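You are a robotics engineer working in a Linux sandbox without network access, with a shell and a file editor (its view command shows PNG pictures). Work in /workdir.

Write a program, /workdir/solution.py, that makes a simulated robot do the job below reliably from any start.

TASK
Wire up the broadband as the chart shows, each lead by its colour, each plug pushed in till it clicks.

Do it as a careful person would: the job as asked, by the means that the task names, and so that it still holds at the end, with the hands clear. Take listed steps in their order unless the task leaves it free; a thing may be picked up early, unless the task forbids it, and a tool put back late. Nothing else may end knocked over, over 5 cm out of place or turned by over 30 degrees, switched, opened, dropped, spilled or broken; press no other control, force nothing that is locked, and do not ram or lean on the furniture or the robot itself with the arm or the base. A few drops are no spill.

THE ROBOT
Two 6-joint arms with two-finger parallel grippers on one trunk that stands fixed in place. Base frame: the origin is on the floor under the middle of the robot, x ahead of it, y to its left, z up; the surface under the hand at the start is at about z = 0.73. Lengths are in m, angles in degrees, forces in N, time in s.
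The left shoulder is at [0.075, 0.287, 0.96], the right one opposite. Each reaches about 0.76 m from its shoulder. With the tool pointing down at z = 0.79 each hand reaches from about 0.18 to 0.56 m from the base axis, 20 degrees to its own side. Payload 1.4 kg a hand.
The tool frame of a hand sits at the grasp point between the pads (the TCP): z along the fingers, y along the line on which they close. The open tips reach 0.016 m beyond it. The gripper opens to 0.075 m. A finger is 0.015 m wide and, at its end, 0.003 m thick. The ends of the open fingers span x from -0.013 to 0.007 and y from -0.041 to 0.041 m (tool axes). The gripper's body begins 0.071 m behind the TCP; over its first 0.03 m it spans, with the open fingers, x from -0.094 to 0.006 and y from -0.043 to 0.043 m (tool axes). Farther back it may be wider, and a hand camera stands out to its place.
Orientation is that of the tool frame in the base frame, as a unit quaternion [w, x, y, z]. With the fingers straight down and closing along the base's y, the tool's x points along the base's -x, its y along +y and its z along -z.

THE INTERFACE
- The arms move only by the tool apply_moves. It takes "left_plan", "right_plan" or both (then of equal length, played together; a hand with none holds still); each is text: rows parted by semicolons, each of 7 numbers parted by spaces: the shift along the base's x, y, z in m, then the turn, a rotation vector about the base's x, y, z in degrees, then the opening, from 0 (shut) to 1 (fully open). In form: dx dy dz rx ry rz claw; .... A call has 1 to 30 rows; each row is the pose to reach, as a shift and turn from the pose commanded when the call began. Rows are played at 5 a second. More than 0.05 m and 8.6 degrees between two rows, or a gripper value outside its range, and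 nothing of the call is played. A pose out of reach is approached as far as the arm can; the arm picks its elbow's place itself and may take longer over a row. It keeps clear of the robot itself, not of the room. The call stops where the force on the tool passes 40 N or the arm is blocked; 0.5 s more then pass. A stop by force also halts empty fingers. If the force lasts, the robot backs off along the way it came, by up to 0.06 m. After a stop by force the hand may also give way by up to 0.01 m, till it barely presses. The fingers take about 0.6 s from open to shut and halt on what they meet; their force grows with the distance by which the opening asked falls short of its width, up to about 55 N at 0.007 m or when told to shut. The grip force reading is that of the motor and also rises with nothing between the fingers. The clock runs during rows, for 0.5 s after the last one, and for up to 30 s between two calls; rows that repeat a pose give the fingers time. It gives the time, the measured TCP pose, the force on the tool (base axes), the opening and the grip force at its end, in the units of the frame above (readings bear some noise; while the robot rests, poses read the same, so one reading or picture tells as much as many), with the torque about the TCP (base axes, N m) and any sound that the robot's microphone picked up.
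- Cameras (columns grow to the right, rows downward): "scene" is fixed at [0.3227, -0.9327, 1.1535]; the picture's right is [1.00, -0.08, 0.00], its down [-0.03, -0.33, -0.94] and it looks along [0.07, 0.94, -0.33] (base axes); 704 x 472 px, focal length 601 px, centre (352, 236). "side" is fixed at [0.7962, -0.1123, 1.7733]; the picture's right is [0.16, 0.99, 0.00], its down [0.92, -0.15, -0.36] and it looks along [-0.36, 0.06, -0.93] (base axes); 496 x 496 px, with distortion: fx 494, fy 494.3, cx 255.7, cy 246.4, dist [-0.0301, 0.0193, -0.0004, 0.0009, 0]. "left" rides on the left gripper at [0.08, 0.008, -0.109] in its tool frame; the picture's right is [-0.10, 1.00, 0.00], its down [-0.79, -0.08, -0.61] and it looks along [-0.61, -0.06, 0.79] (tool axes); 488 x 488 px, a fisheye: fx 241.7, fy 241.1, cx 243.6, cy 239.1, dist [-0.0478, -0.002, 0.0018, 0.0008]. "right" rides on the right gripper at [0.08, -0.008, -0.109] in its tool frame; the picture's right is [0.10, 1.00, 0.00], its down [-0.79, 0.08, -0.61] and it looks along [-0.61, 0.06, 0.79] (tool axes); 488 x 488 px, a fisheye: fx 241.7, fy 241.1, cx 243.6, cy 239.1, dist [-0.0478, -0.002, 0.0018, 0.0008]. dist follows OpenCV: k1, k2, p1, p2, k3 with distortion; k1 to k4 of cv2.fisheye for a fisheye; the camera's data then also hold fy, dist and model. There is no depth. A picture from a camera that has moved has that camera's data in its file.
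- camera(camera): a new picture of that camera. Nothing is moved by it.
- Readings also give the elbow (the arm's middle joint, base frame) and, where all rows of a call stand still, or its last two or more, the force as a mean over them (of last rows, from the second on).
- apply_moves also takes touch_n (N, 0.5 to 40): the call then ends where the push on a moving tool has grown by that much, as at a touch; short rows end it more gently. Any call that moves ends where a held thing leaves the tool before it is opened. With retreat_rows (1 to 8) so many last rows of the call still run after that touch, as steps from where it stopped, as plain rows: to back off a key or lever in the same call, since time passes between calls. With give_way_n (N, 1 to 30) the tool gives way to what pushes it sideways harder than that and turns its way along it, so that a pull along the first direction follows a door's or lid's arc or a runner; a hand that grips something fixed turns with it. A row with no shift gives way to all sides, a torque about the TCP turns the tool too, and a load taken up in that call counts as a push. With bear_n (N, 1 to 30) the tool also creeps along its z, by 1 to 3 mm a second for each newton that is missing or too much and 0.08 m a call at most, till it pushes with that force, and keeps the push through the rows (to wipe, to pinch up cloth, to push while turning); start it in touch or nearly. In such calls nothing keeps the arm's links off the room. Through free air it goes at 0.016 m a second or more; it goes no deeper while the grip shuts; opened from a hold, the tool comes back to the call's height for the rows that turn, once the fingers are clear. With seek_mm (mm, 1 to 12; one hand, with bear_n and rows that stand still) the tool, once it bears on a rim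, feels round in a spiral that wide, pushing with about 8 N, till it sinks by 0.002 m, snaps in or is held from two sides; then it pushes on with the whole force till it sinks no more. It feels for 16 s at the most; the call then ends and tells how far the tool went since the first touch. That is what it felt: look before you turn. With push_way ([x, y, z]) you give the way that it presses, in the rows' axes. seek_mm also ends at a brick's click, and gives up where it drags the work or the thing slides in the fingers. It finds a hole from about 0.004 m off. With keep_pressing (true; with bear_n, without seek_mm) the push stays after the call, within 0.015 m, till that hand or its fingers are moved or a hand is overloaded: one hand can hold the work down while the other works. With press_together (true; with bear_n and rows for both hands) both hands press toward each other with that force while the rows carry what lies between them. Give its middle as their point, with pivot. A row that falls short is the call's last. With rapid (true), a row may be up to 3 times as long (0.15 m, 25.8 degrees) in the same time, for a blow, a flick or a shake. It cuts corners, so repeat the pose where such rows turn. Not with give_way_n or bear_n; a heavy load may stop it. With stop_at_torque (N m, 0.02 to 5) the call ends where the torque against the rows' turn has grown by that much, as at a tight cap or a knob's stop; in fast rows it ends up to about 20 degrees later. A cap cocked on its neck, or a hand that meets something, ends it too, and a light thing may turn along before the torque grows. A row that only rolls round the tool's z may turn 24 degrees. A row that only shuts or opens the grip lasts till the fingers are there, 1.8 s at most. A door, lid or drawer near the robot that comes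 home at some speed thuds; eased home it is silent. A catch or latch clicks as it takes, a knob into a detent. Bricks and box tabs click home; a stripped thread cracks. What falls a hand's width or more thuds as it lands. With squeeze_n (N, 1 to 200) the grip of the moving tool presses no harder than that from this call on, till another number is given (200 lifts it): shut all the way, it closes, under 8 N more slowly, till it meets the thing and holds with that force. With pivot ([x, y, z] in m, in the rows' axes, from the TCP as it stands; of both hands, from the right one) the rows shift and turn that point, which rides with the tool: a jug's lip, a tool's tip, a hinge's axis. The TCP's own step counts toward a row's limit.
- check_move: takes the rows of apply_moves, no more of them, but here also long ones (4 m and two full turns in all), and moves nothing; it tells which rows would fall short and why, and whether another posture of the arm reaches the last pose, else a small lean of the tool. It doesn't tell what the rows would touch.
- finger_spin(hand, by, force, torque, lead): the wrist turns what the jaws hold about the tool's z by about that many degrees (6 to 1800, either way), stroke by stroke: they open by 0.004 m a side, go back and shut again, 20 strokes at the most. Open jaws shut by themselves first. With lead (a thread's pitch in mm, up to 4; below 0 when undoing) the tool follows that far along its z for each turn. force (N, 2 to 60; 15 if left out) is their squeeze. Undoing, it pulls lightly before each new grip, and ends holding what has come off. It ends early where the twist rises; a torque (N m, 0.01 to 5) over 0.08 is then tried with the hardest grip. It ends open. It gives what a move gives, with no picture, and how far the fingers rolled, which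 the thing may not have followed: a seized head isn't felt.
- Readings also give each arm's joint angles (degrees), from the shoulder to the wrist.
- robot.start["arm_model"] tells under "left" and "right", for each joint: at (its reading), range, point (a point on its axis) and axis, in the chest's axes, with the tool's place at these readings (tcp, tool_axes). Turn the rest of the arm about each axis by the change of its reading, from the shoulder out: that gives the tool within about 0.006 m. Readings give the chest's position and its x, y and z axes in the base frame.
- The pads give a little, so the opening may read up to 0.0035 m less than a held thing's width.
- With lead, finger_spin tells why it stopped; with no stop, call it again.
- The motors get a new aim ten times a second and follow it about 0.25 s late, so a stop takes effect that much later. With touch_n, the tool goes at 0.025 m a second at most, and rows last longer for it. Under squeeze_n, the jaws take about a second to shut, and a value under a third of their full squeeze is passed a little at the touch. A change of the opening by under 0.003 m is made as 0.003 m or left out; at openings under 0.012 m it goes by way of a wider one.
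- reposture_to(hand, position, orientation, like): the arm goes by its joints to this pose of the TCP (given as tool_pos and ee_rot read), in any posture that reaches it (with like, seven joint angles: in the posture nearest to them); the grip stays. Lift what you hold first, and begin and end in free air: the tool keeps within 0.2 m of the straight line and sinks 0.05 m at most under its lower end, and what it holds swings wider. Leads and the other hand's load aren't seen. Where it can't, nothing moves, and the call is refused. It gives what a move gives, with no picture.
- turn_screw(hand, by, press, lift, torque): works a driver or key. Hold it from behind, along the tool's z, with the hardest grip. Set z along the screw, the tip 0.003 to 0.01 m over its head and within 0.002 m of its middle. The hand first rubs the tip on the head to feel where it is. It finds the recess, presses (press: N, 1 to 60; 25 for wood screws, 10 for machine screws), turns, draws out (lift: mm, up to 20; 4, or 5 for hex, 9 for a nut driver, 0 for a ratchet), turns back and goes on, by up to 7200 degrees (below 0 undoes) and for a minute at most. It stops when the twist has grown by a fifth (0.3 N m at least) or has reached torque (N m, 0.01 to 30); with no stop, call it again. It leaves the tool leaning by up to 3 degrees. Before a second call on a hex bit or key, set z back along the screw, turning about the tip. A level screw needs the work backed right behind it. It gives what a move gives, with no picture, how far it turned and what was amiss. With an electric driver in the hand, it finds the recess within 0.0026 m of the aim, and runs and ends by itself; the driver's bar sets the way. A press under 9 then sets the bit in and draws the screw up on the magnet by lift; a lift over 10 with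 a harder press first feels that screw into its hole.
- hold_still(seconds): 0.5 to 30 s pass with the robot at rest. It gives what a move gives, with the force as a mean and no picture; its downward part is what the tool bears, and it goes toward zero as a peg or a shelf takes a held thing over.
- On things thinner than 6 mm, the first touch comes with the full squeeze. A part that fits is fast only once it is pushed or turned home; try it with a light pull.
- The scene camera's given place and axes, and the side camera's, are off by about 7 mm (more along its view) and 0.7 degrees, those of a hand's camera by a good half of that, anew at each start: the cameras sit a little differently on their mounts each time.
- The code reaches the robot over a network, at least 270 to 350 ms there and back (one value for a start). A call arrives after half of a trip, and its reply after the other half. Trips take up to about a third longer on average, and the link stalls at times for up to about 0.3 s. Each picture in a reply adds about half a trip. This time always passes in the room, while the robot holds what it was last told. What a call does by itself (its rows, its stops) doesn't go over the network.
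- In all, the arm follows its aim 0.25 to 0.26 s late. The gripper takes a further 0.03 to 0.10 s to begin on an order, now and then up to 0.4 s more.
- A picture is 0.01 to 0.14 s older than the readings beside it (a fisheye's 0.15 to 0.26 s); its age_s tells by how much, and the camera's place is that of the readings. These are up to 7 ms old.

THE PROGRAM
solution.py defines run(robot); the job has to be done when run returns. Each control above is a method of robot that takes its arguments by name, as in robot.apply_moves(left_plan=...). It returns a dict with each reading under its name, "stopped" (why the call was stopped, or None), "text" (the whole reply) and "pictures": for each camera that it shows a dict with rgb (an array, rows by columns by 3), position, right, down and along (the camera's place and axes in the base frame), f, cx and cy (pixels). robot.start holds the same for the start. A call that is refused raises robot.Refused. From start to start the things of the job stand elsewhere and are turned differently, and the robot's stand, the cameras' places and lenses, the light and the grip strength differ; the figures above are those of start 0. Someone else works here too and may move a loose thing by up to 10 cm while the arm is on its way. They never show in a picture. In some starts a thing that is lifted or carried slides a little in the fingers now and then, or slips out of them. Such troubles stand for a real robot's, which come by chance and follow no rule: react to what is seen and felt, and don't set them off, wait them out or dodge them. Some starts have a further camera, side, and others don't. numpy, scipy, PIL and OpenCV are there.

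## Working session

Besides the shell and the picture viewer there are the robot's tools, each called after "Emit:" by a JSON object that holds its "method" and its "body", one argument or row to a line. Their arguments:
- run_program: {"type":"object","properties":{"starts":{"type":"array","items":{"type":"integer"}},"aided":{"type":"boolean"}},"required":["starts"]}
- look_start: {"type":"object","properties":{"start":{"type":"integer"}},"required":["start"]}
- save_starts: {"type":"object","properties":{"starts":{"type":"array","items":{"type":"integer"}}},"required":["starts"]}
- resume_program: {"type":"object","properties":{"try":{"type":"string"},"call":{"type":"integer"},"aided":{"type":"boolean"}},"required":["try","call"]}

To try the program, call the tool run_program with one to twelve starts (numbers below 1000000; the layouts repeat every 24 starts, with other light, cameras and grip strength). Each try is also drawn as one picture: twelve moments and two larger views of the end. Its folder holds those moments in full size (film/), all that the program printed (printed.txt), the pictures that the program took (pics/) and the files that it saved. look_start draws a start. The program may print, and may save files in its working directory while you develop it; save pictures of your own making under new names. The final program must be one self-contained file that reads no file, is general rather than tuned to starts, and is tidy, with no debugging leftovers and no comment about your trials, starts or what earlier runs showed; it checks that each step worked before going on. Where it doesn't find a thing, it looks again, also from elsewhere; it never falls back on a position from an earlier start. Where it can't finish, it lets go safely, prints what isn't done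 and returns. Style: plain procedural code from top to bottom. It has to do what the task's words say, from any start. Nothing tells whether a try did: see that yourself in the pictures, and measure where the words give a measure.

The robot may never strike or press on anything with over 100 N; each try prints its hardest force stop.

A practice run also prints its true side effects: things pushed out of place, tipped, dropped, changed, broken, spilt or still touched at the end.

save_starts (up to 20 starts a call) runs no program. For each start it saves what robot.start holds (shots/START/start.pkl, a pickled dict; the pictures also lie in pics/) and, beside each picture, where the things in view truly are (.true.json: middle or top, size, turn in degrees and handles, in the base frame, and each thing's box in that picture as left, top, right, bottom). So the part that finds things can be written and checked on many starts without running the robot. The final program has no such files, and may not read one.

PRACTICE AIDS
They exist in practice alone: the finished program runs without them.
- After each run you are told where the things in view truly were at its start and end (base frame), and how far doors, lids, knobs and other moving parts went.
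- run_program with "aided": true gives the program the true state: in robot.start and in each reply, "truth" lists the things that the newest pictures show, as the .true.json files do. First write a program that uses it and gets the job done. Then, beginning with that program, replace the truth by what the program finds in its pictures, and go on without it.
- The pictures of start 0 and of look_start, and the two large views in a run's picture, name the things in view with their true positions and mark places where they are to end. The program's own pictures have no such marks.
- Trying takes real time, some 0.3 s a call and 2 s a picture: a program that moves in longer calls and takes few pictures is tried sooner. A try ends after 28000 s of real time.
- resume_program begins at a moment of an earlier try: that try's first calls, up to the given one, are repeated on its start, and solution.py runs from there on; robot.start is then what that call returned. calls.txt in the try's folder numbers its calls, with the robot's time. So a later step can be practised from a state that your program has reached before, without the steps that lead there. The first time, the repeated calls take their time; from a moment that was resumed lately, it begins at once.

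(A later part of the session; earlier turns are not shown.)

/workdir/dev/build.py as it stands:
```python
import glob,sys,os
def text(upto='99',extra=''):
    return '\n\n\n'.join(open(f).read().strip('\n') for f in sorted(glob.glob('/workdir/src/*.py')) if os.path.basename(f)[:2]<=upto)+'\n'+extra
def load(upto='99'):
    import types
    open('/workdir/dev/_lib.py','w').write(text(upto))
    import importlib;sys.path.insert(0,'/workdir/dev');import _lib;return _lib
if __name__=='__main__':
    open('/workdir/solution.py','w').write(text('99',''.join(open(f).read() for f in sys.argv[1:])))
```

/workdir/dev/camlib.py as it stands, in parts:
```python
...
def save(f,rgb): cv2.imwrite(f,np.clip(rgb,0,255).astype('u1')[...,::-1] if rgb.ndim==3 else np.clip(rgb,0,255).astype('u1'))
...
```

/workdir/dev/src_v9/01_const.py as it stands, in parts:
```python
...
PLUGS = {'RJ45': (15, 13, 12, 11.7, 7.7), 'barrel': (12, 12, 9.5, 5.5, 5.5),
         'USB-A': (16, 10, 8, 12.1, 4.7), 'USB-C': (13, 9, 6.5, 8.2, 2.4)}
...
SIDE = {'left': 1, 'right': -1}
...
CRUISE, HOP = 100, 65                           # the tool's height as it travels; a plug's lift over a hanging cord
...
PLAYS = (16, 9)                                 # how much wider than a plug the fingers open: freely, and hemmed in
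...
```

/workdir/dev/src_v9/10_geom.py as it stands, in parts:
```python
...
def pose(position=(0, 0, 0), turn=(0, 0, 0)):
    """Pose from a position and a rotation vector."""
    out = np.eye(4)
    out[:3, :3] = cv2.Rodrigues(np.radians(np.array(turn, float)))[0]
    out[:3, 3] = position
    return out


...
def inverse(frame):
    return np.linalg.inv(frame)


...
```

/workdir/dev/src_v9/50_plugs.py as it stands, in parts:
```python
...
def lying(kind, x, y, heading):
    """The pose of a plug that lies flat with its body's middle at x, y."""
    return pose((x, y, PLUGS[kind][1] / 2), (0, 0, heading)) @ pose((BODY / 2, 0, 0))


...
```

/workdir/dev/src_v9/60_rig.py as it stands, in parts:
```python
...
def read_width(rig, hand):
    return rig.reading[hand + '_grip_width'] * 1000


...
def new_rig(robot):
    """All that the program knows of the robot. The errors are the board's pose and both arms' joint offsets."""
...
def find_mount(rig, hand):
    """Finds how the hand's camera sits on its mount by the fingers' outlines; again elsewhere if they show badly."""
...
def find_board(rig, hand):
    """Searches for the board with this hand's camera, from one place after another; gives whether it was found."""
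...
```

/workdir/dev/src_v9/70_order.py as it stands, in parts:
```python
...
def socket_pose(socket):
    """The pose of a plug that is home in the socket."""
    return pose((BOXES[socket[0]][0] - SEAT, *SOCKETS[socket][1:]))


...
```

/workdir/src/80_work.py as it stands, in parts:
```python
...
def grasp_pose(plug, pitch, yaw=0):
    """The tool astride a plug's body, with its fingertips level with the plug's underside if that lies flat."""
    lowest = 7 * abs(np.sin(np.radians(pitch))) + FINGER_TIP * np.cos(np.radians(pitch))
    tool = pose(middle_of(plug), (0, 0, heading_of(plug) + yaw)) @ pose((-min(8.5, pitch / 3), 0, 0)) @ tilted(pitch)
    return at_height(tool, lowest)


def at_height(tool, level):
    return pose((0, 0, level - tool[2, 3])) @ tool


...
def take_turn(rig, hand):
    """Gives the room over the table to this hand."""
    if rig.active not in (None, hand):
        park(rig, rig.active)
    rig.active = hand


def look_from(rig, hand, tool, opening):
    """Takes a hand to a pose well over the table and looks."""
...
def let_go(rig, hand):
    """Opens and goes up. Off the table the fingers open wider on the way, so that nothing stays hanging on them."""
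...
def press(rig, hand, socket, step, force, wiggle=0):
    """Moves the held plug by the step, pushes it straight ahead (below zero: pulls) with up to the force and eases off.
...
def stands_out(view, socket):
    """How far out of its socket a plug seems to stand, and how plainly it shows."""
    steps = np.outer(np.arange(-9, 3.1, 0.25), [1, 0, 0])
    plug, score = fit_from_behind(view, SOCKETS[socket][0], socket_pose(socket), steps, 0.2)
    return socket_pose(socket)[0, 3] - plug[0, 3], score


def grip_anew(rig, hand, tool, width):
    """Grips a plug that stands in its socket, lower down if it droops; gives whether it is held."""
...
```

View /workdir/runs/040_start314/film.png

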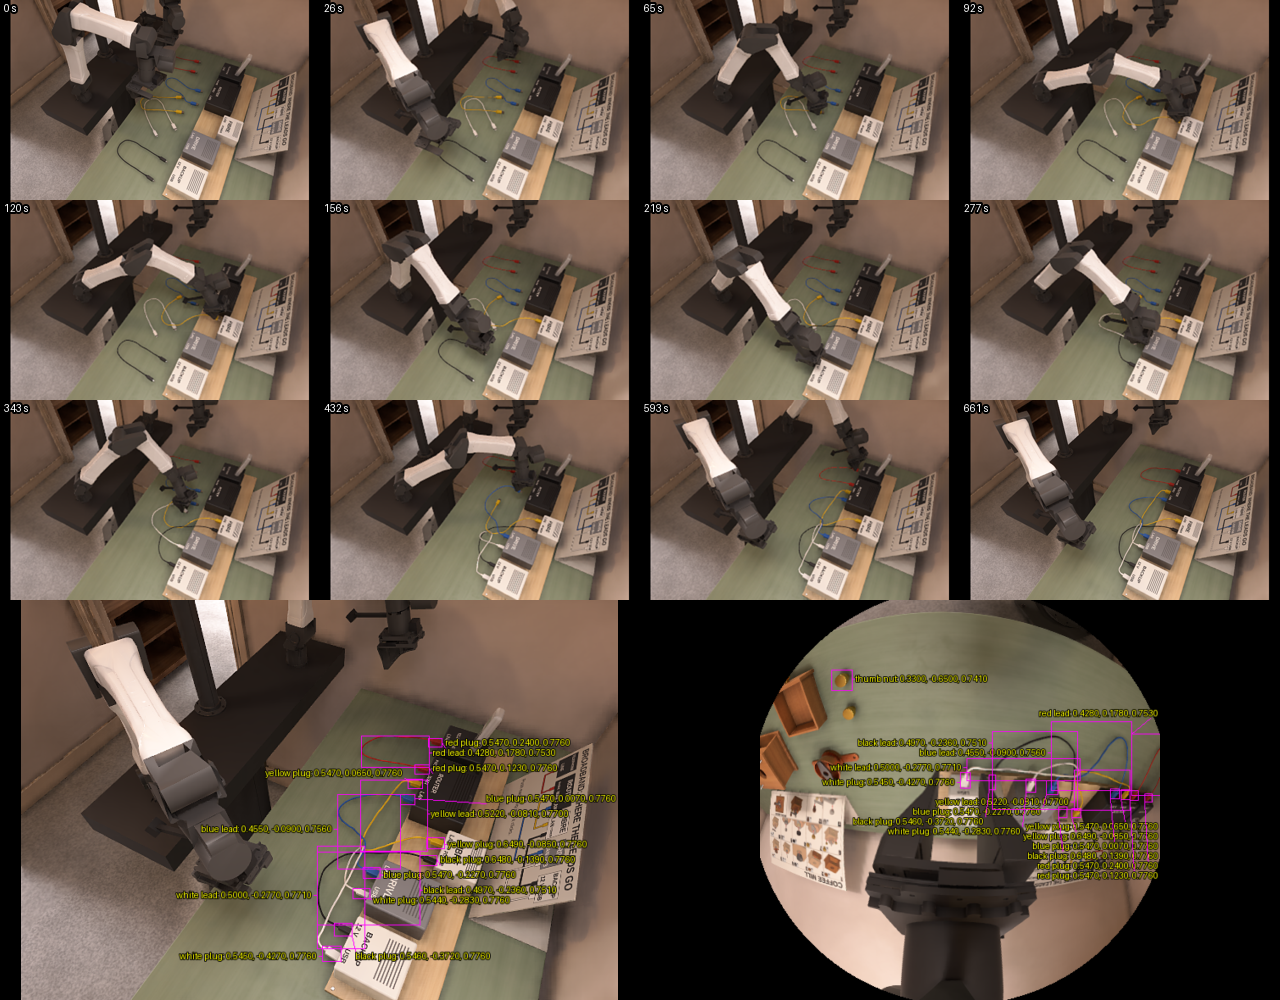

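```bash
cd /workdir; ls runs/040_start314/film; ls runs/040_start314/pics | tail -8; md5sum solution.py
```

```text
00_0s.png
01_26s.png
02_65s.png
03_92s.png
04_120s.png
05_156s.png
06_219s.png
07_277s.png
08_343s.png
09_432s.png
10_593s.png
11_661s.png
417_right.json
417_right.png
420_right.json
420_right.png
423_right.json
423_right.png
425_right.json
425_right.png
7eba1c6cadb64eac734fa69dc2c2b6cc  solution.py
```

Emit:
{"method": "run_program", "body": {
  "starts": [315,316,317,318,319,320,321,322,323,324,325,326]
}}

```text
start 315: the program ran to its end; ended at 611 s after 361 calls; force stops 3, the hardest at 40 N; side effects: none; picture: runs/041_start315/film.png
truly, at the start (base frame, m): yellow lead middle [0.317, -0.009, 0.732]; yellow plug middle [0.449, -0.02, 0.736], turned -116.0 degrees; yellow plug middle [0.407, -0.106, 0.736], turned -116.0 degrees; blue lead middle [0.307, 0.147, 0.732]; blue plug middle [0.43, 0.194, 0.736], turned -90.0 degrees; blue plug middle [0.43, 0.098, 0.736], turned -90.0 degrees; black lead middle [0.29, -0.252, 0.732]; black plug middle [0.404, -0.188, 0.736], turned -82.0 degrees; black plug middle [0.416, -0.283, 0.736], turned -82.0 degrees; red lead middle [0.376, 0.365, 0.732]; red plug middle [0.501, 0.41, 0.736], turned -91.0 degrees; red plug middle [0.498, 0.314, 0.736], turned -92.0 degrees; white lead middle [0.372, -0.153, 0.733]; white plug middle [0.508, -0.147, 0.735], turned -117.0 degrees; white plug middle [0.464, -0.233, 0.734], turned -117.0 degrees
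truly, at the end (base frame, m): yellow lead middle [0.487, 0.015, 0.754]; yellow plug middle [0.547, 0.115, 0.776], turned -89.0 degrees; yellow plug middle [0.649, -0.035, 0.776], turned -90.0 degrees; blue lead middle [0.455, -0.028, 0.752]; blue plug middle [0.547, 0.057, 0.776], turned -90.0 degrees; blue plug middle [0.547, -0.176, 0.776], turned -91.0 degrees; black lead middle [0.495, -0.197, 0.757]; black plug middle [0.648, -0.089, 0.776], turned -90.0 degrees; black plug middle [0.546, -0.322, 0.776], turned -90.0 degrees; red lead middle [0.428, 0.229, 0.752]; red plug middle [0.547, 0.29, 0.776], turned -90.0 degrees; red plug middle [0.547, 0.173, 0.776], turned -90.0 degrees; white lead middle [0.452, -0.292, 0.756]; white plug middle [0.545, -0.377, 0.776], turned -92.0 degrees; white plug middle [0.544, -0.233, 0.776], turned -90.0 degrees; thumb nut middle [0.33, -0.6, 0.741], turned -90.0 degrees

start 316: the program ran to its end; ended at 538 s after 335 calls; force stops 2, the hardest at 40 N; side effects: none; picture: runs/041_start316/film.png
truly, at the start (base frame, m): yellow lead middle [0.378, -0.071, 0.734]; yellow plug middle [0.493, -0.012, 0.736], turned -85.0 degrees; yellow plug middle [0.501, -0.108, 0.736], turned -85.0 degrees; blue lead middle [0.274, -0.026, 0.732]; blue plug middle [0.378, 0.057, 0.736], turned -73.0 degrees; blue plug middle [0.406, -0.035, 0.736], turned -73.0 degrees; black lead middle [0.354, -0.369, 0.732]; black plug middle [0.468, -0.307, 0.736], turned -83.0 degrees; black plug middle [0.48, -0.402, 0.736], turned -83.0 degrees; red lead middle [0.306, 0.229, 0.732]; red plug middle [0.435, 0.257, 0.736], turned -99.0 degrees; red plug middle [0.42, 0.162, 0.736], turned -99.0 degrees; white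 lead middle [0.314, -0.154, 0.732]; white plug middle [0.435, -0.107, 0.735], turned -91.0 degrees; white plug middle [0.433, -0.203, 0.734], turned -91.0 degrees
truly, at the end (base frame, m): yellow lead middle [0.489, 0.012, 0.757]; yellow plug middle [0.547, 0.115, 0.776], turned -89.0 degrees; yellow plug middle [0.649, -0.035, 0.776], turned -89.0 degrees; blue lead middle [0.439, -0.057, 0.751]; blue plug middle [0.547, 0.057, 0.776], turned -90.0 degrees; blue plug middle [0.547, -0.177, 0.776], turned -90.0 degrees; black lead middle [0.497, -0.187, 0.753]; black plug middle [0.648, -0.089, 0.776], turned -90.0 degrees; black plug middle [0.546, -0.322, 0.776], turned -91.0 degrees; red lead middle [0.428, 0.229, 0.752]; red plug middle [0.547, 0.29, 0.776], turned -90.0 degrees; red plug middle [0.547, 0.173, 0.776], turned -90.0 degrees; white lead middle [0.447, -0.3, 0.753]; white plug middle [0.545, -0.378, 0.775], turned -90.0 degrees; white plug middle [0.544, -0.233, 0.776], turned -90.0 degrees; thumb nut middle [0.33, -0.6, 0.741], turned -90.0 degrees

start 317: the program ran to its end; ended at 592 s after 357 calls; force stops 0; side effects: none; picture: runs/041_start317/film.png
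truly, at the start (base frame, m): yellow lead middle [0.304, 0.006, 0.734]; yellow plug middle [0.419, 0.01, 0.736], turned -114.0 degrees; yellow plug middle [0.422, -0.076, 0.736], turned -108.0 degrees; blue lead middle [0.303, 0.021, 0.733]; blue plug middle [0.419, 0.074, 0.736], turned -89.0 degrees; blue plug middle [0.431, -0.013, 0.736], turned -86.0 degrees; black lead middle [0.251, -0.278, 0.733]; black plug middle [0.371, -0.278, 0.737], turned -115.0 degrees; black plug middle [0.355, -0.368, 0.736], turned -118.0 degrees; red lead middle [0.349, 0.266, 0.732]; red plug middle [0.478, 0.237, 0.736], turned -124.0 degrees; red plug middle [0.424, 0.157, 0.736], turned -124.0 degrees; white lead middle [0.308, -0.201, 0.732]; white plug middle [0.413, -0.122, 0.735], turned -73.0 degrees; white plug middle [0.435, -0.215, 0.734], turned -77.0 degrees
truly, at the end (base frame, m): yellow lead middle [0.489, 0.014, 0.752]; yellow plug middle [0.547, 0.115, 0.776], turned -90.0 degrees; yellow plug middle [0.649, -0.035, 0.776], turned -90.0 degrees; blue lead middle [0.439, -0.061, 0.751]; blue plug middle [0.547, 0.057, 0.776], turned -90.0 degrees; blue plug middle [0.547, -0.177, 0.776], turned -90.0 degrees; black lead middle [0.494, -0.196, 0.764]; black plug middle [0.648, -0.089, 0.776], turned -90.0 degrees; black plug middle [0.546, -0.322, 0.776], turned -90.0 degrees; red lead middle [0.428, 0.229, 0.753]; red plug middle [0.547, 0.29, 0.776], turned -90.0 degrees; red plug middle [0.547, 0.173, 0.776], turned -90.0 degrees; white lead middle [0.451, -0.292, 0.756]; white plug middle [0.545, -0.378, 0.776], turned -91.0 degrees; white plug middle [0.544, -0.233, 0.776], turned -89.0 degrees; thumb nut middle [0.33, -0.6, 0.741], turned -90.0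 degrees

start 318: the program ran to its end; ended at 584 s after 344 calls; force stops 1, the hardest at 40 N; side effects: none; picture: runs/041_start318/film.png
truly, at the start (base frame, m): yellow lead middle [0.335, -0.032, 0.732]; yellow plug middle [0.452, 0.03, 0.736], turned -83.0 degrees; yellow plug middle [0.463, -0.065, 0.736], turned -83.0 degrees; blue lead middle [0.352, 0.162, 0.732]; blue plug middle [0.48, 0.195, 0.736], turned -97.0 degrees; blue plug middle [0.468, 0.099, 0.736], turned -97.0 degrees; black lead middle [0.29, -0.354, 0.733]; black plug middle [0.411, -0.291, 0.736], turned -81.0 degrees; black plug middle [0.409, -0.393, 0.736], turned -85.0 degrees; red lead middle [0.372, 0.345, 0.732]; red plug middle [0.503, 0.33, 0.736], turned -118.0 degrees; red plug middle [0.458, 0.245, 0.736], turned -118.0 degrees; white lead middle [0.37, -0.266, 0.732]; white plug middle [0.479, -0.19, 0.735], turned -77.0 degrees; white plug middle [0.495, -0.285, 0.734], turned -74.0 degrees
truly, at the end (base frame, m): yellow lead middle [0.488, 0.015, 0.752]; yellow plug middle [0.547, 0.115, 0.776], turned -90.0 degrees; yellow plug middle [0.649, -0.035, 0.776], turned -90.0 degrees; blue lead middle [0.438, -0.059, 0.75]; blue plug middle [0.547, 0.057, 0.776], turned -89.0 degrees; blue plug middle [0.547, -0.176, 0.776], turned -91.0 degrees; black lead middle [0.494, -0.197, 0.764]; black plug middle [0.648, -0.089, 0.776], turned -90.0 degrees; black plug middle [0.546, -0.322, 0.776], turned -90.0 degrees; red lead middle [0.428, 0.229, 0.752]; red plug middle [0.547, 0.29, 0.776], turned -90.0 degrees; red plug middle [0.547, 0.173, 0.776], turned -90.0 degrees; white lead middle [0.489, -0.245, 0.771]; white plug middle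 [0.546, -0.377, 0.776], turned -91.0 degrees; white plug middle [0.544, -0.233, 0.776], turned -90.0 degrees; thumb nut middle [0.33, -0.6, 0.741], turned -90.0 degrees

start 319: the program ran to its end; ended at 582 s after 350 calls; force stops 1, the hardest at 40 N; side effects: none; picture: runs/041_start319/film.png
truly, at the start (base frame, m): yellow lead middle [0.347, 0.058, 0.732]; yellow plug middle [0.475, 0.091, 0.736], turned -98.0 degrees; yellow plug middle [0.463, -0.004, 0.736], turned -98.0 degrees; blue lead middle [0.327, 0.172, 0.732]; blue plug middle [0.431, 0.252, 0.736], turned -73.0 degrees; blue plug middle [0.459, 0.16, 0.736], turned -73.0 degrees; black lead middle [0.317, -0.354, 0.732]; black plug middle [0.39, -0.247, 0.736], turned -56.0 degrees; black plug middle [0.444, -0.326, 0.736], turned -56.0 degrees; red lead middle [0.355, 0.389, 0.732]; red plug middle [0.475, 0.444, 0.736], turned -87.0 degrees; red plug middle [0.48, 0.348, 0.736], turned -87.0 degrees; white lead middle [0.366, -0.183, 0.732]; white plug middle [0.477, -0.115, 0.735], turned -81.0 degrees; white plug middle [0.492, -0.21, 0.734], turned -81.0 degrees; thumb nut middle [0.33, -0.55, 0.741], turned -90.0 degrees
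truly, at the end (base frame, m): yellow lead middle [0.49, 0.062, 0.752]; yellow plug middle [0.547, 0.165, 0.776], turned -90.0 degrees; yellow plug middle [0.649, 0.015, 0.776], turned -90.0 degrees; blue lead middle [0.439, -0.012, 0.751]; blue plug middle [0.547, 0.107, 0.776], turned -90.0 degrees; blue plug middle [0.547, -0.127, 0.776], turned -90.0 degrees; black lead middle [0.494, -0.146, 0.763]; black plug middle [0.648, -0.039, 0.776], turned -90.0 degrees; black plug middle [0.546, -0.272, 0.776], turned -90.0 degrees; red lead middle [0.428, 0.278, 0.752]; red plug middle [0.547, 0.34, 0.776], turned -90.0 degrees; red plug middle [0.547, 0.223, 0.776], turned -90.0 degrees; white lead middle [0.451, -0.242, 0.757]; white plug middle [0.544, -0.327, 0.777], turned -93.0 degrees; white plug middle [0.544, -0.183, 0.776], turned -90.0 degrees; thumb nut middle [0.33, -0.55, 0.741], turned -90.0 degrees

start 320: the program ran to its end; ended at 589 s after 359 calls; force stops 1, the hardest at 40 N; side effects: none; picture: runs/041_start320/film.png
truly, at the start (base frame, m): yellow lead middle [0.335, 0.083, 0.733]; yellow plug middle [0.472, 0.069, 0.736], turned -125.0 degrees; yellow plug middle [0.418, -0.01, 0.736], turned -125.0 degrees; blue lead middle [0.256, 0.096, 0.732]; blue plug middle [0.382, 0.134, 0.736], turned -95.0 degrees; blue plug middle [0.375, 0.038, 0.736], turned -95.0 degrees; black lead middle [0.331, -0.294, 0.732]; black plug middle [0.462, -0.294, 0.736], turned -112.0 degrees; black plug middle [0.426, -0.383, 0.736], turned -112.0 degrees; red lead middle [0.296, 0.325, 0.732]; red plug middle [0.42, 0.37, 0.736], turned -92.0 degrees; red plug middle [0.418, 0.274, 0.736], turned -92.0 degrees; white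 lead middle [0.357, -0.113, 0.732]; white plug middle [0.484, -0.083, 0.735], turned -98.0 degrees; white plug middle [0.468, -0.178, 0.734], turned -98.0 degrees
truly, at the end (base frame, m): yellow lead middle [0.491, 0.057, 0.753]; yellow plug middle [0.547, 0.165, 0.776], turned -90.0 degrees; yellow plug middle [0.649, 0.015, 0.776], turned -91.0 degrees; blue lead middle [0.439, -0.009, 0.752]; blue plug middle [0.547, 0.107, 0.776], turned -89.0 degrees; blue plug middle [0.547, -0.127, 0.776], turned -90.0 degrees; black lead middle [0.496, -0.137, 0.753]; black plug middle [0.648, -0.039, 0.776], turned -90.0 degrees; black plug middle [0.545, -0.272, 0.776], turned -90.0 degrees; red lead middle [0.428, 0.279, 0.752]; red plug middle [0.547, 0.34, 0.776], turned -91.0 degrees; red plug middle [0.547, 0.223, 0.776], turned -90.0 degrees; white lead middle [0.448, -0.247, 0.753]; white plug middle [0.545, -0.328, 0.776], turned -90.0 degrees; white plug middle [0.544, -0.183, 0.776], turned -90.0 degrees; thumb nut middle [0.33, -0.55, 0.741], turned -90.0 degrees

start 321: the program ran to its end; ended at 510 s after 321 calls; force stops 0; side effects: none; picture: runs/041_start321/film.png
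truly, at the start (base frame, m): yellow lead middle [0.293, 0.056, 0.732]; yellow plug middle [0.423, 0.046, 0.736], turned -112.0 degrees; yellow plug middle [0.383, -0.04, 0.736], turned -116.0 degrees; blue lead middle [0.28, 0.161, 0.734]; blue plug middle [0.408, 0.216, 0.736], turned -81.0 degrees; blue plug middle [0.395, 0.127, 0.736], turned -79.0 degrees; black lead middle [0.324, -0.276, 0.732]; black plug middle [0.454, -0.283, 0.736], turned -113.0 degrees; black plug middle [0.415, -0.37, 0.736], turned -114.0 degrees; red lead middle [0.327, 0.338, 0.732]; red plug middle [0.457, 0.364, 0.736], turned -100.0 degrees; red plug middle [0.44, 0.269, 0.736], turned -100.0 degrees; white lead middle [0.279, -0.207, 0.734]; white plug middle [0.397, -0.148, 0.735], turned -79.0 degrees; white plug middle [0.399, -0.228, 0.735], turned -78.0 degrees
truly, at the end (base frame, m): yellow lead middle [0.44, 0.012, 0.751]; yellow plug middle [0.497, 0.115, 0.776], turned -90.0 degrees; yellow plug middle [0.599, -0.035, 0.776], turned -90.0 degrees; blue lead middle [0.389, -0.06, 0.752]; blue plug middle [0.497, 0.057, 0.776], turned -90.0 degrees; blue plug middle [0.497, -0.177, 0.776], turned -90.0 degrees; black lead middle [0.448, -0.208, 0.756]; black plug middle [0.598, -0.089, 0.776], turned -90.0 degrees; black plug middle [0.495, -0.322, 0.776], turned -90.0 degrees; red lead middle [0.378, 0.228, 0.753]; red plug middle [0.497, 0.29, 0.776], turned -90.0 degrees; red plug middle [0.497, 0.173, 0.776], turned -89.0 degrees; white lead middle [0.412, -0.264, 0.756]; white plug middle [0.495, -0.378, 0.776], turned -92.0 degrees; white plug middle [0.494, -0.233, 0.776], turned -90.0 degrees; thumb nut middle [0.35, -0.6, 0.741], turned -90.0 degrees

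start 322: the program ran to its end; ended at 979 s after 565 calls; force stops 0; side effects: none; picture: runs/041_start322/film.png
truly, at the start (base frame, m): yellow lead middle [0.362, 0.042, 0.732]; yellow plug middle [0.459, 0.124, 0.736], turned -66.0 degrees; yellow plug middle [0.498, 0.036, 0.736], turned -66.0 degrees; blue lead middle [0.335, 0.304, 0.733]; blue plug middle [0.458, 0.322, 0.737], turned -107.0 degrees; blue plug middle [0.45, 0.229, 0.736], turned -104.0 degrees; black lead middle [0.221, -0.156, 0.727]; black plug middle [0.34, -0.121, 0.737], turned -103.0 degrees; black plug middle [0.34, -0.219, 0.736], turned -98.0 degrees; red lead middle [0.355, 0.397, 0.733]; red plug middle [0.468, 0.465, 0.736], turned -79.0 degrees; red plug middle [0.483, 0.372, 0.736], turned -82.0 degrees; white lead middle [0.286, -0.061, 0.733]; white plug middle [0.414, -0.009, 0.735], turned -84.0 degrees; white plug middle [0.398, -0.107, 0.734], turned -87.0 degrees
truly, at the end (base frame, m): yellow lead middle [0.491, 0.104, 0.751]; yellow plug middle [0.547, 0.214, 0.776], turned -88.0 degrees; yellow plug middle [0.649, 0.065, 0.776], turned -90.0 degrees; blue lead middle [0.439, 0.042, 0.751]; blue plug middle [0.547, 0.157, 0.776], turned -90.0 degrees; blue plug middle [0.547, -0.077, 0.776], turned -91.0 degrees; black lead middle [0.497, -0.095, 0.754]; black plug middle [0.648, 0.011, 0.776], turned -89.0 degrees; black plug middle [0.546, -0.222, 0.776], turned -90.0 degrees; red lead middle [0.43, 0.322, 0.751]; red plug middle [0.547, 0.39, 0.776], turned -89.0 degrees; red plug middle [0.547, 0.273, 0.776], turned -89.0 degrees; white lead middle [0.455, -0.172, 0.753]; white plug middle [0.545, -0.277, 0.776], turned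 -94.0 degrees; white plug middle [0.544, -0.133, 0.775], turned -89.0 degrees; thumb nut middle [0.33, -0.5, 0.741], turned -90.0 degrees

start 323: the program ran to its end; ended at 579 s after 349 calls; force stops 0; side effects: none; picture: runs/041_start323/film.png
truly, at the start (base frame, m): yellow lead middle [0.358, -0.002, 0.732]; yellow plug middle [0.488, 0.022, 0.736], turned -101.0 degrees; yellow plug middle [0.47, -0.072, 0.736], turned -101.0 degrees; blue lead middle [0.348, 0.16, 0.732]; blue plug middle [0.475, 0.194, 0.736], turned -96.0 degrees; blue plug middle [0.465, 0.098, 0.736], turned -96.0 degrees; black lead middle [0.393, -0.421, 0.732]; black plug middle [0.504, -0.352, 0.736], turned -80.0 degrees; black plug middle [0.52, -0.447, 0.736], turned -80.0 degrees; red lead middle [0.321, 0.374, 0.732]; red plug middle [0.453, 0.372, 0.736], turned -112.0 degrees; red plug middle [0.417, 0.283, 0.736], turned -112.0 degrees; white lead middle [0.295, -0.146, 0.732]; white plug middle [0.424, -0.13, 0.735], turned -104.0 degrees; white plug middle [0.399, -0.222, 0.734], turned -104.0 degrees; thumb nut middle [0.33, -0.6, 0.741], turned -90.0 degrees
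truly, at the end (base frame, m): yellow lead middle [0.487, 0.018, 0.756]; yellow plug middle [0.547, 0.115, 0.776], turned -90.0 degrees; yellow plug middle [0.649, -0.035, 0.776], turned -90.0 degrees; blue lead middle [0.439, -0.059, 0.751]; blue plug middle [0.547, 0.057, 0.776], turned -89.0 degrees; blue plug middle [0.547, -0.177, 0.776], turned -90.0 degrees; black lead middle [0.496, -0.189, 0.752]; black plug middle [0.648, -0.089, 0.776], turned -90.0 degrees; black plug middle [0.546, -0.322, 0.776], turned -90.0 degrees; red lead middle [0.428, 0.229, 0.753]; red plug middle [0.547, 0.29, 0.776], turned -90.0 degrees; red plug middle [0.547, 0.173, 0.776], turned -90.0 degrees; white lead middle [0.448, -0.298, 0.754]; white plug middle [0.545, -0.378, 0.776], turned -90.0 degrees; white plug middle [0.544, -0.233, 0.776], turned -90.0 degrees; thumb nut middle [0.33, -0.6, 0.741], turned -90.0 degrees

start 324: the program ran to its end; ended at 555 s after 341 calls; force stops 0; side effects: none; picture: runs/041_start324/film.png
truly, at the start (base frame, m): yellow lead middle [0.372, -0.096, 0.733]; yellow plug middle [0.493, -0.052, 0.736], turned -91.0 degrees; yellow plug middle [0.492, -0.148, 0.736], turned -91.0 degrees; blue lead middle [0.299, 0.038, 0.732]; blue plug middle [0.431, 0.023, 0.736], turned -118.0 degrees; blue plug middle [0.386, -0.062, 0.736], turned -118.0 degrees; black lead middle [0.296, -0.362, 0.732]; black plug middle [0.423, -0.365, 0.736], turned -109.0 degrees; black plug middle [0.391, -0.455, 0.736], turned -116.0 degrees; red lead middle [0.329, 0.272, 0.732]; red plug middle [0.459, 0.253, 0.736], turned -120.0 degrees; red plug middle [0.412, 0.169, 0.736], turned -120.0 degrees; white lead middle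 [0.316, -0.246, 0.732]; white plug middle [0.443, -0.226, 0.735], turned -98.0 degrees; white plug middle [0.424, -0.318, 0.734], turned -107.0 degrees; thumb nut middle [0.33, -0.65, 0.741], turned -90.0 degrees
truly, at the end (base frame, m): yellow lead middle [0.489, -0.036, 0.757]; yellow plug middle [0.547, 0.065, 0.776], turned -90.0 degrees; yellow plug middle [0.649, -0.085, 0.776], turned -90.0 degrees; blue lead middle [0.439, -0.105, 0.751]; blue plug middle [0.547, 0.007, 0.776], turned -90.0 degrees; blue plug middle [0.548, -0.227, 0.776], turned -90.0 degrees; black lead middle [0.495, -0.24, 0.756]; black plug middle [0.648, -0.139, 0.776], turned -90.0 degrees; black plug middle [0.546, -0.372, 0.776], turned -90.0 degrees; red lead middle [0.428, 0.178, 0.752]; red plug middle [0.547, 0.24, 0.776], turned -90.0 degrees; red plug middle [0.547, 0.123, 0.776], turned -90.0 degrees; white lead middle [0.453, -0.333, 0.755]; white plug middle [0.546, -0.428, 0.776], turned -90.0 degrees; white plug middle [0.544, -0.283, 0.776], turned -90.0 degrees; thumb nut middle [0.33, -0.65, 0.741], turned -90.0 degrees

start 325: the program ran to its end; ended at 614 s after 378 calls; force stops 0; side effects: none; picture: runs/041_start325/film.png
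truly, at the start (base frame, m): yellow lead middle [0.36, -0.113, 0.732]; yellow plug middle [0.459, -0.026, 0.736], turned -70.0 degrees; yellow plug middle [0.492, -0.116, 0.736], turned -70.0 degrees; blue lead middle [0.355, 0.102, 0.732]; blue plug middle [0.467, 0.172, 0.736], turned -79.0 degrees; blue plug middle [0.485, 0.078, 0.736], turned -79.0 degrees; black lead middle [0.381, -0.524, 0.732]; black plug middle [0.47, -0.429, 0.736], turned -65.0 degrees; black plug middle [0.511, -0.516, 0.736], turned -65.0 degrees; red lead middle [0.244, 0.228, 0.731]; red plug middle [0.371, 0.261, 0.736], turned -97.0 degrees; red plug middle [0.36, 0.171, 0.736], turned -94.0 degrees; white lead middle [0.385, -0.254, 0.732]; white plug middle [0.513, -0.232, 0.735], turned -102.0 degrees; white plug middle [0.492, -0.326, 0.734], turned -102.0 degrees; thumb nut middle [0.33, -0.65, 0.741], turned -90.0 degrees
truly, at the end (base frame, m): yellow lead middle [0.489, -0.04, 0.756]; yellow plug middle [0.547, 0.065, 0.776], turned -89.0 degrees; yellow plug middle [0.649, -0.085, 0.776], turned -90.0 degrees; blue lead middle [0.438, -0.113, 0.751]; blue plug middle [0.547, 0.007, 0.776], turned -88.0 degrees; blue plug middle [0.547, -0.226, 0.776], turned -90.0 degrees; black lead middle [0.496, -0.24, 0.755]; black plug middle [0.648, -0.139, 0.776], turned -90.0 degrees; black plug middle [0.546, -0.372, 0.776], turned -90.0 degrees; red lead middle [0.428, 0.179, 0.752]; red plug middle [0.547, 0.24, 0.776], turned -90.0 degrees; red plug middle [0.547, 0.123, 0.776], turned -90.0 degrees; white lead middle [0.453, -0.333, 0.754]; white plug middle [0.546, -0.428, 0.776], turned -91.0 degrees; white plug middle [0.544, -0.283, 0.775], turned -90.0 degrees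; thumb nut middle [0.33, -0.65, 0.741], turned -90.0 degrees

start 326: the program ran to its end; ended at 663 s after 419 calls; force stops 1, the hardest at 40 N; side effects: none; picture: runs/041_start326/film.png
truly, at the start (base frame, m): yellow lead middle [0.337, -0.043, 0.732]; yellow plug middle [0.458, 0.004, 0.736], turned -88.0 degrees; yellow plug middle [0.461, -0.091, 0.736], turned -95.0 degrees; blue lead middle [0.311, 0.077, 0.732]; blue plug middle [0.412, 0.165, 0.736], turned -68.0 degrees; blue plug middle [0.439, 0.074, 0.736], turned -71.0 degrees; black lead middle [0.37, -0.344, 0.733]; black plug middle [0.501, -0.334, 0.736], turned -107.0 degrees; black plug middle [0.471, -0.425, 0.736], turned -110.0 degrees; red lead middle [0.382, 0.397, 0.732]; red plug middle [0.513, 0.408, 0.736], turned -106.0 degrees; red plug middle [0.486, 0.316, 0.736], turned -106.0 degrees; white lead middle [0.329, -0.256, 0.733]; white plug middle [0.441, -0.182, 0.735], turned -78.0 degrees; white plug middle [0.452, -0.279, 0.735], turned -74.0 degrees
truly, at the end (base frame, m): yellow lead middle [0.489, 0.011, 0.755]; yellow plug middle [0.547, 0.115, 0.776], turned -90.0 degrees; yellow plug middle [0.649, -0.035, 0.776], turned -90.0 degrees; blue lead middle [0.439, -0.058, 0.749]; blue plug middle [0.547, 0.057, 0.776], turned -90.0 degrees; blue plug middle [0.547, -0.176, 0.776], turned -91.0 degrees; black lead middle [0.5, -0.207, 0.759]; black plug middle [0.648, -0.089, 0.776], turned -90.0 degrees; black plug middle [0.545, -0.322, 0.775], turned -90.0 degrees; red lead middle [0.427, 0.229, 0.753]; red plug middle [0.546, 0.29, 0.776], turned -90.0 degrees; red plug middle [0.547, 0.173, 0.776], turned -90.0 degrees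; white lead middle [0.465, -0.264, 0.762]; white plug middle [0.545, -0.378, 0.776], turned -91.0 degrees; white plug middle [0.544, -0.233, 0.776], turned -90.0 degrees; thumb nut middle [0.33, -0.6, 0.741], turned -90.0 degrees
```

```bash
cd /workdir; for d in runs/041_*; do echo -n "$d [$(cat $d/printed.txt)] "; cmp $d/solution.py solution.py && echo same; done; ls runs/041_start319/pics | grep -c true; f=$(ls shots/*/pics/*.true.json | head -1); head -c 600 $f; echo; grep -n -i "force" runs/039_start200/log.txt runs/039_start204/log.txt | cut -c1-260 | head; cat dev/hooks.py
python - <<'E'
from PIL import Image
import glob
ds=sorted(glob.glob('runs/041_start*'))
W,H=520,350
m=Image.new('RGB',(W*3,H*4))
for i,d in enumerate(ds):
    f=sorted(glob.glob(d+'/film/*.png'))[-1]
    m.paste(Image.open(f).convert('RGB').resize((W,H)),(W*(i%3),H*(i//3)))
m.save('view/ends41.png')
E
```

```text
runs/041_start315 [] same
runs/041_start316 [] same
runs/041_start317 [] same
runs/041_start318 [] same
runs/041_start319 [] same
runs/041_start320 [] same
runs/041_start321 [] same
runs/041_start322 [] same
runs/041_start323 [] same
runs/041_start324 [] same
runs/041_start325 [] same
runs/041_start326 [] same
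0
{"time_s": 0.0, "things": [{"name": "yellow lead", "centre": [0.348, 0.034, 0.732], "corners": [[0.268, 0.013, 0.732], [0.417, -0.037, 0.736], [0.467, 0.045, 0.736], [0.286, 0.074, 0.732]], "top_z": 0.736, "box": [181, 136, 238, 235]}, {"name": "yellow plug", "centre": [0.487, 0.033, 0.736], "size": [0.015, 0.013, 0.051], "yaw": -121.0, "tilt": 90, "foot_top_z": [0.73, 0.743], "box": [212, 235, 226, 253]}, {"name": "yellow plug", "centre": [0.437, -0.049, 0.736], "size": [0.015, 0.013, 0.051], "yaw": -122.0, "tilt": 90, "foot_top_z": [0.73, 0.743]}, {"name": "blue lead", "centre": [0.292, 0.13
runs/039_start200/log.txt:400:[301 507s]   mv press l 29 [ 0.  0.  0. -0. -0. -0.] short [16.    0.7   5.7   0.3  -4.42 -0.34] F [-1.9  0.   1.5] w 14.0/0 g59  ['stopped in row 8 (left hand): the force on the tool passed its limit at 40 N (the readings are fro
runs/039_start204/log.txt:163:[128 206s]   mv press r 21 [14.64 -0.34 -0.52  0.    0.   -0.  ] short [ 1.74 -0.14 -1.62  0.01 -1.36 -0.31] F [-5.2 -1.9  0.2] w 14.0/0 g56  ['heard: snap', 'stopped in row 14 (right hand): the force on the tool passed its limit 


# ================= development hooks
import pickle, time, os, sys, traceback, copy
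np.set_printoptions(precision=2, suppress=True, linewidth=250, legacy='1.25')
LOG=[];TXT=open('log.txt','w');CALLS=[0];LAST={};CUR={}
def say(*a):
    print('[%d %.0fs]'%(CALLS[0],CUR['rig'].reading['time_s'] if 'rig' in CUR else 0),*a,file=TXT,flush=True)
_look,_play=look,play
def state_of(rig): return copy.deepcopy({k:x for k,x in vars(rig).items() if k not in('robot','reading','marks')})
def true_board():
    b=np.array(SEARCH_MIDDLE[:2])+CUR['rig'].errors[:2]
    return CUR.get('TB',pose((round((b[0]-11.3)/50)*50+11.3,round((b[1]-20)/50)*50+20,730)))
def true_plug(colour,kind,near):
    B=true_board();T=[t for t in LAST.get('truth') or [] if t['name']==colour+' plug']
    if not T: return None
    t=min(T,key=lambda t:np.linalg.norm(carry(inverse(B),np.array(t['centre'])*1000)-middle_of(near)))
    yaw=(t['yaw']+90-heading_of(near)+90)%180-90+heading_of(near)
    return pose(carry(inverse(B),np.array(t['centre'])*1000),(0,0,yaw))@pose(turn=(0,90-t['tilt'],0))@pose((-(PLUGS[kind][2]-BODY-BOOT)/2,0,0))
def versus(plug,socket=None):
    s=socket or CUR['socket'];k=SOCKETS[s][0];tp=true_plug(COLOUR[s],k,plug)
    if tp is None: return ''
    a=inverse(plug)@tp
    return 'true-est nose %s pitch/yaw %s'%(carry(a,[PLUGS[k][2],0,0])-[PLUGS[k][2],0,0],turn_of(a)[1:])
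def snap(rig,hand):
    r=listen(rig,rig.robot.camera(camera=hand));CALLS[0]+=1;LAST['truth']=r.get('truth');LAST['raw']=r['pictures'][hand]
    f=sys._getframe(1);tag=next(g.name for g in traceback.extract_stack()[-2::-1] if g.name not in('look','look_from'))
    LOG.append(dict(call=CALLS[0],tag=tag,h=hand,pic=LAST['raw'],truth=LAST['truth'],T=tool_now(rig,hand)@rig.mounts[hand],M=rig.mounts[hand].copy(),w=read_width(rig,hand),socket=CUR.get('socket'),r={k:x for k,x in rig.reading.items() if k not in('pictures','truth','arm_model')},state=state_of(rig)))
    return prepared(r['pictures'][hand])
def look(rig,hand,*a,**k):
    before=tool_now(rig,hand);v=_look(rig,hand,*a,**k);now=tool_now(rig,hand)
    LOG[-1].update(T=v['camera'],n=v['marks'],state=state_of(rig))
    say('LOOK #%d'%(len(LOG)-1),LOG[-1]['tag'],hand,'marks',v['marks'],'tool',now[:3,3],'corr',difference(now,before))
    return v
def read_force(rig,hand): return np.array(rig.reading[hand+'_contact_force'])
def play(rig,hand,steps,**o):
    CUR['rig']=rig;CUR['hand']=hand
    a=read_tool(rig.reading,hand);s=_play(rig,hand,steps,**o);CALLS[0]+=1;r=rig.reading
    extra=[l for l in r['text'].split('\n') if not l.startswith(('left','right','time_s','chest','stops so far'))]
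    f=sys._getframe(1)
    while f.f_code.co_name in('shift','move'): f=f.f_back
    say('  mv',f.f_code.co_name,hand[0],len(steps),np.array(steps[-1],float),'short',np.array(steps[-1])-difference(read_tool(r,hand),a),'F',read_force(rig,hand),'w %.1f/%.0f g%.0f'%(read_width(rig,hand),rig.openings[hand],r[hand+'_grip_force']),o or '',extra or '')
    return s
def wrap(name,before=None,after=None):
    if name not in globals(): return
    f=globals()[name]
    def g(*a,**k):
        if before: before(*a,**k)
        out=f(*a,**k)
        if after: after(out,*a,**k)
        return out
    globals()[name]=g
def brief(p): return '%s %.0f'%(middle_of(p)[:2].round(),heading_of(p))
def b_inspect(rig,job,s):
    CUR['socket']=s;CUR['rig']=rig;say('==== WIRE',COLOUR[s],s,brief(job.plugs[s]))
    pickle.dump((CALLS[0],state_of(rig),job,rig.reading|{'pictures':None}),open('state_%d.pkl'%CALLS[0],'wb'))
def a_inspect(o,rig,job,s):
    LOG[-1].update(plug=job.plugs.get(s),seated=set(rig.seated))
    say('INSPECT #%d'%(len(LOG)-1),rig.active,o[1],*((brief(job.plugs[s]),versus(job.plugs[s]) if o[1] else '','covers',list({c:a for a,c in job.covers.get(s,[])[::-1]}.items())) if s in job.plugs else ['[none] 0']))
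wrap('inspect',b_inspect,a_inspect)
wrap('wire',None,lambda o,rig,job,s,*a:say('==== RESULT',COLOUR[s],s,o))
wrap('survey',None,lambda o,rig,job:[say('SEEN',COLOUR[s],s,brief(p),list({c:a for a,c in job.covers.get(s,[])[::-1]}.items())) for s,p in job.plugs.items()])
wrap('guess_plug',None,lambda o,rig,job,s,t:say('GUESS',s,brief(job.plugs[s]) if s in job.plugs else None))
def site_picture(site,e,plan):
    T=site.table;xs,ys=(T['corner'][j]+np.arange(T['seen'].shape[j])*T['cell'] for j in (0,1))
    im=(255*(sample(e['pic']['rgb'].astype('f4'),project(e['pic'],e['T'],np.stack(np.broadcast_arrays(xs[:,None],ys[None],7),-1)))/255)**0.7).astype('u1')[...,::-1].copy()
    im[(site.room>0)&(site.room<1)]=(255,0,255);im[(site.air>0)&(site.air<1)]=(255,255,255)
    px=lambda q:np.round((np.array(q)[...,:2]-T['corner'])/T['cell'])[...,::-1].astype(np.int32)
    def rect(pl,a,b,w,col): cv2.polylines(im,[px(carry(pl,[[a,w/2,0],[b,w/2,0],[b,-w/2,0],[a,-w/2,0]]))],True,col,1)
    rect(site.plug,-BODY,0,15,(0,255,0))
    for q in px(site.cord): cv2.circle(im,tuple(q.tolist()),1,(255,255,0),-1)
    if plan:
        rect(plan[1],-BODY/2-9,-BODY/2+9,plan[2]+6,(0,0,0));rect(plan[5],-BODY,0,15,(255,255,255));cv2.arrowedLine(im,*map(tuple,px([plan[3][:3,3],plan[4][:3,3]]).tolist()),(0,0,0),1)
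    return im[::-1,::-1].copy()
def a_plan(o,rig,s,site,opts):
    say('SHIFTS',len(opts),o and (o[0],brief(o[1]),o[2],o[4][:3,3].round(),brief(o[5])));cv2.imwrite('site_%03d.png'%(len(LOG)-1),site_picture(site,LOG[-1],o))
wrap('plan_shift',None,a_plan)
wrap('hook_on',None,lambda o,*a:o and say('HOOK',o))
wrap('is_home',lambda rig,job,s,*a,**k:CUR.update(socket=s),lambda o,rig,job,s,*a,**k:o or say('NOT HOME',s))
wrap('check_seated',lambda rig,job:say('CHECK',rig.latched,len(rig.seated)),lambda o,rig,job:say('CHECKED',o,rig.latched,len(rig.seated)))
wrap('way_out',None,lambda o,*a:say('WAYOUT',o[:2,3]) if o[:3,3].any() else None)
wrap('set_astride',None,lambda o,rig,h,t:say('GRIP',h,'width %.1f'%read_width(rig,h),'pitch %.0f'%np.degrees(np.arccos(-t[2,2])),'off',difference(tool_now(rig,h),t)[:3]))
wrap('first_choices',None,lambda o,*a:say('ORDER',' '.join(COLOUR[e][:3]+'LR'[CHART[COLOUR[e]].index(e)]+' %.1f'%o[e] for e in sorted(o,key=o.get))))
def a_fit(o,view,kind,plug,*a):
    t=LOG[-1]['T']@inverse(LOG[-1]['M']);c=inverse(plug)@o[0];LOG[-1].update(plug=plug,kind=kind,colour=COLOUR[CUR['socket']],held=inverse(t)@plug,fitted=inverse(t)@o[0])
    tp=true_plug(COLOUR[CUR['socket']],kind,plug)
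    f=lambda c:'(%.1f %.1f %.0f)'%(*(carry(c,[PLUGS[kind][2],0,0])[::2]-[PLUGS[kind][2],0]),turn_of(c)[1])
    say('HELD #%d score %.1f fit'%(len(LOG)-1,o[1]),f(c),'true',None if tp is None else f(inverse(plug)@tp))
wrap('fit_held',None,a_fit)
def b_press(rig,hand,s,travel,force,*a):
    CUR['x0']=tool_now(rig,hand)[:3,3];k=SOCKETS[s][0];tp=true_plug(COLOUR[s],k,socket_pose(s))
    CUR['nose']='' if tp is None or travel[0]<=0 else 'true nose (%.1f %.1f %.1f) tilt %.0f'%(*(carry(tp,[PLUGS[k][2]-SEAT,0,0])-socket_pose(s)[:3,3]),turn_of(tp)[1])
wrap('press',b_press,lambda o,rig,hand,s,travel,force,*a:say('PRESS',SOCKETS[s][0],o,np.round(travel,1),force,'went',(tool_now(rig,hand)[:3,3]-CUR['x0']).round(1),CUR['nose'],'elbow',read_joints(rig,hand)[2]))
wrap('stands_out',None,lambda o,v,s:(LOG[-1].update(plug=socket_pose(s)),say('HOME? #%d'%(len(LOG)-1),s[1],np.round(o,1),versus(socket_pose(s),s)[:32])))
def dump(): pickle.dump(LOG,open('log.pkl','wb'))
_run=run
def run(robot):
    try:
        if 'RESUME' in globals():
            CALLS[0],state,job,reading=pickle.load(open('/workdir/runs/%s/state_%d.pkl'%RESUME,'rb'))
            rig=SimpleNamespace(robot=robot,reading=robot.start if 'left_tool_pos' in robot.start else reading,marks=board_marks(),**state);CUR['rig']=rig;vars(rig).setdefault('grounds',{h:np.zeros(3) for h in SIDE});vars(job).setdefault('covers',{});vars(job).setdefault('outcomes',collections.defaultdict(list));vars(rig).setdefault('clicks',0);vars(rig).setdefault('stops',0);vars(rig).setdefault('latched',len(rig.seated));job.misses=[m for m in job.misses if m.ndim==2]
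            globals().get('experiment',work)(rig,job)
        else: _run(robot)
    except Exception: say(traceback.format_exc())
    say('END');dump()
```

View /workdir/runs/041_start322/film.png

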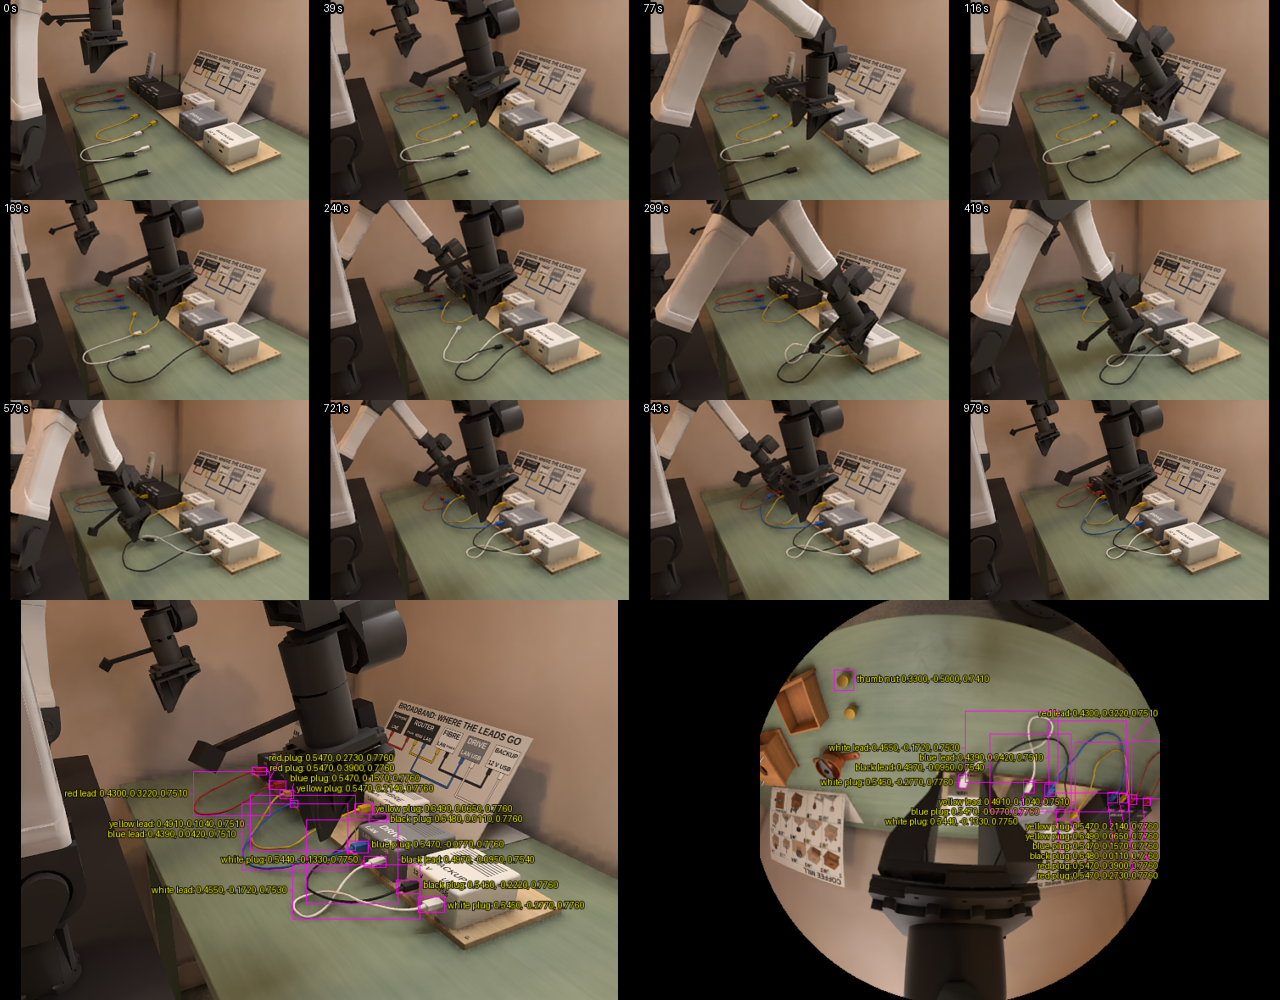

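```bash
cd /workdir; ls shots | head -3; tail -2 runs/041_start319/calls.txt; tail -2 runs/041_start322/calls.txt
cat > dev/t_pull.py <<'E'

import pickle
def run(robot):
    old=pickle.load(open('/workdir/shots/0/start.pkl','rb'))
    start=dict(robot.start)
    if 'arm_model' not in start: start['arm_model']=old['arm_model']
    start['pictures']={h:robot.camera(camera=h)['pictures'][h] for h in SIDE}
    rig=new_rig(SimpleNamespace(start=start)); rig.robot=robot
    hand='right'; take_turn(rig,hand); find_mount(rig,hand); print('board',find_board(rig,hand))
    socket=('BACKUP','USB'); width=PLUGS['USB-A'][0]
    plug=lying('USB-A',-100,0,0)
    tool=socket_pose(socket)@inverse(plug)@grasp_pose(plug,36)
    for _ in range(2):
        view=look_from(rig,hand,at_height(pose((-15,0,0))@tool,CRUISE),width+PLAYS[0])
    print('stands out',stands_out(view,socket))
    print('gripped',grip_anew(rig,hand,tool,width),read_width(rig,hand))
    def where():
        return [(t['centre'],t['yaw']) for t in robot.camera(camera=hand).get('truth',[]) if t['name']=='white plug']
    print('before',where(),'latched count',rig.latched)
    for force in (-4,-8,-14,-20,-28):
        press(rig,hand,socket,[0,0,0],force)
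        print('pull',force,'heard',[l for l in rig.reading['text'].splitlines() if l.startswith('heard')],'latched count',rig.latched,where())
        if rig.latched<0: break
    let_go(rig,hand)
E
python dev/build.py dev/t_pull.py; ls shots/0
```

```text
0
1
10
349 578.7 s apply_moves
350 581.5 s apply_moves
564 977.0 s apply_moves
565 979.2 s apply_moves
pics
start.pkl
```

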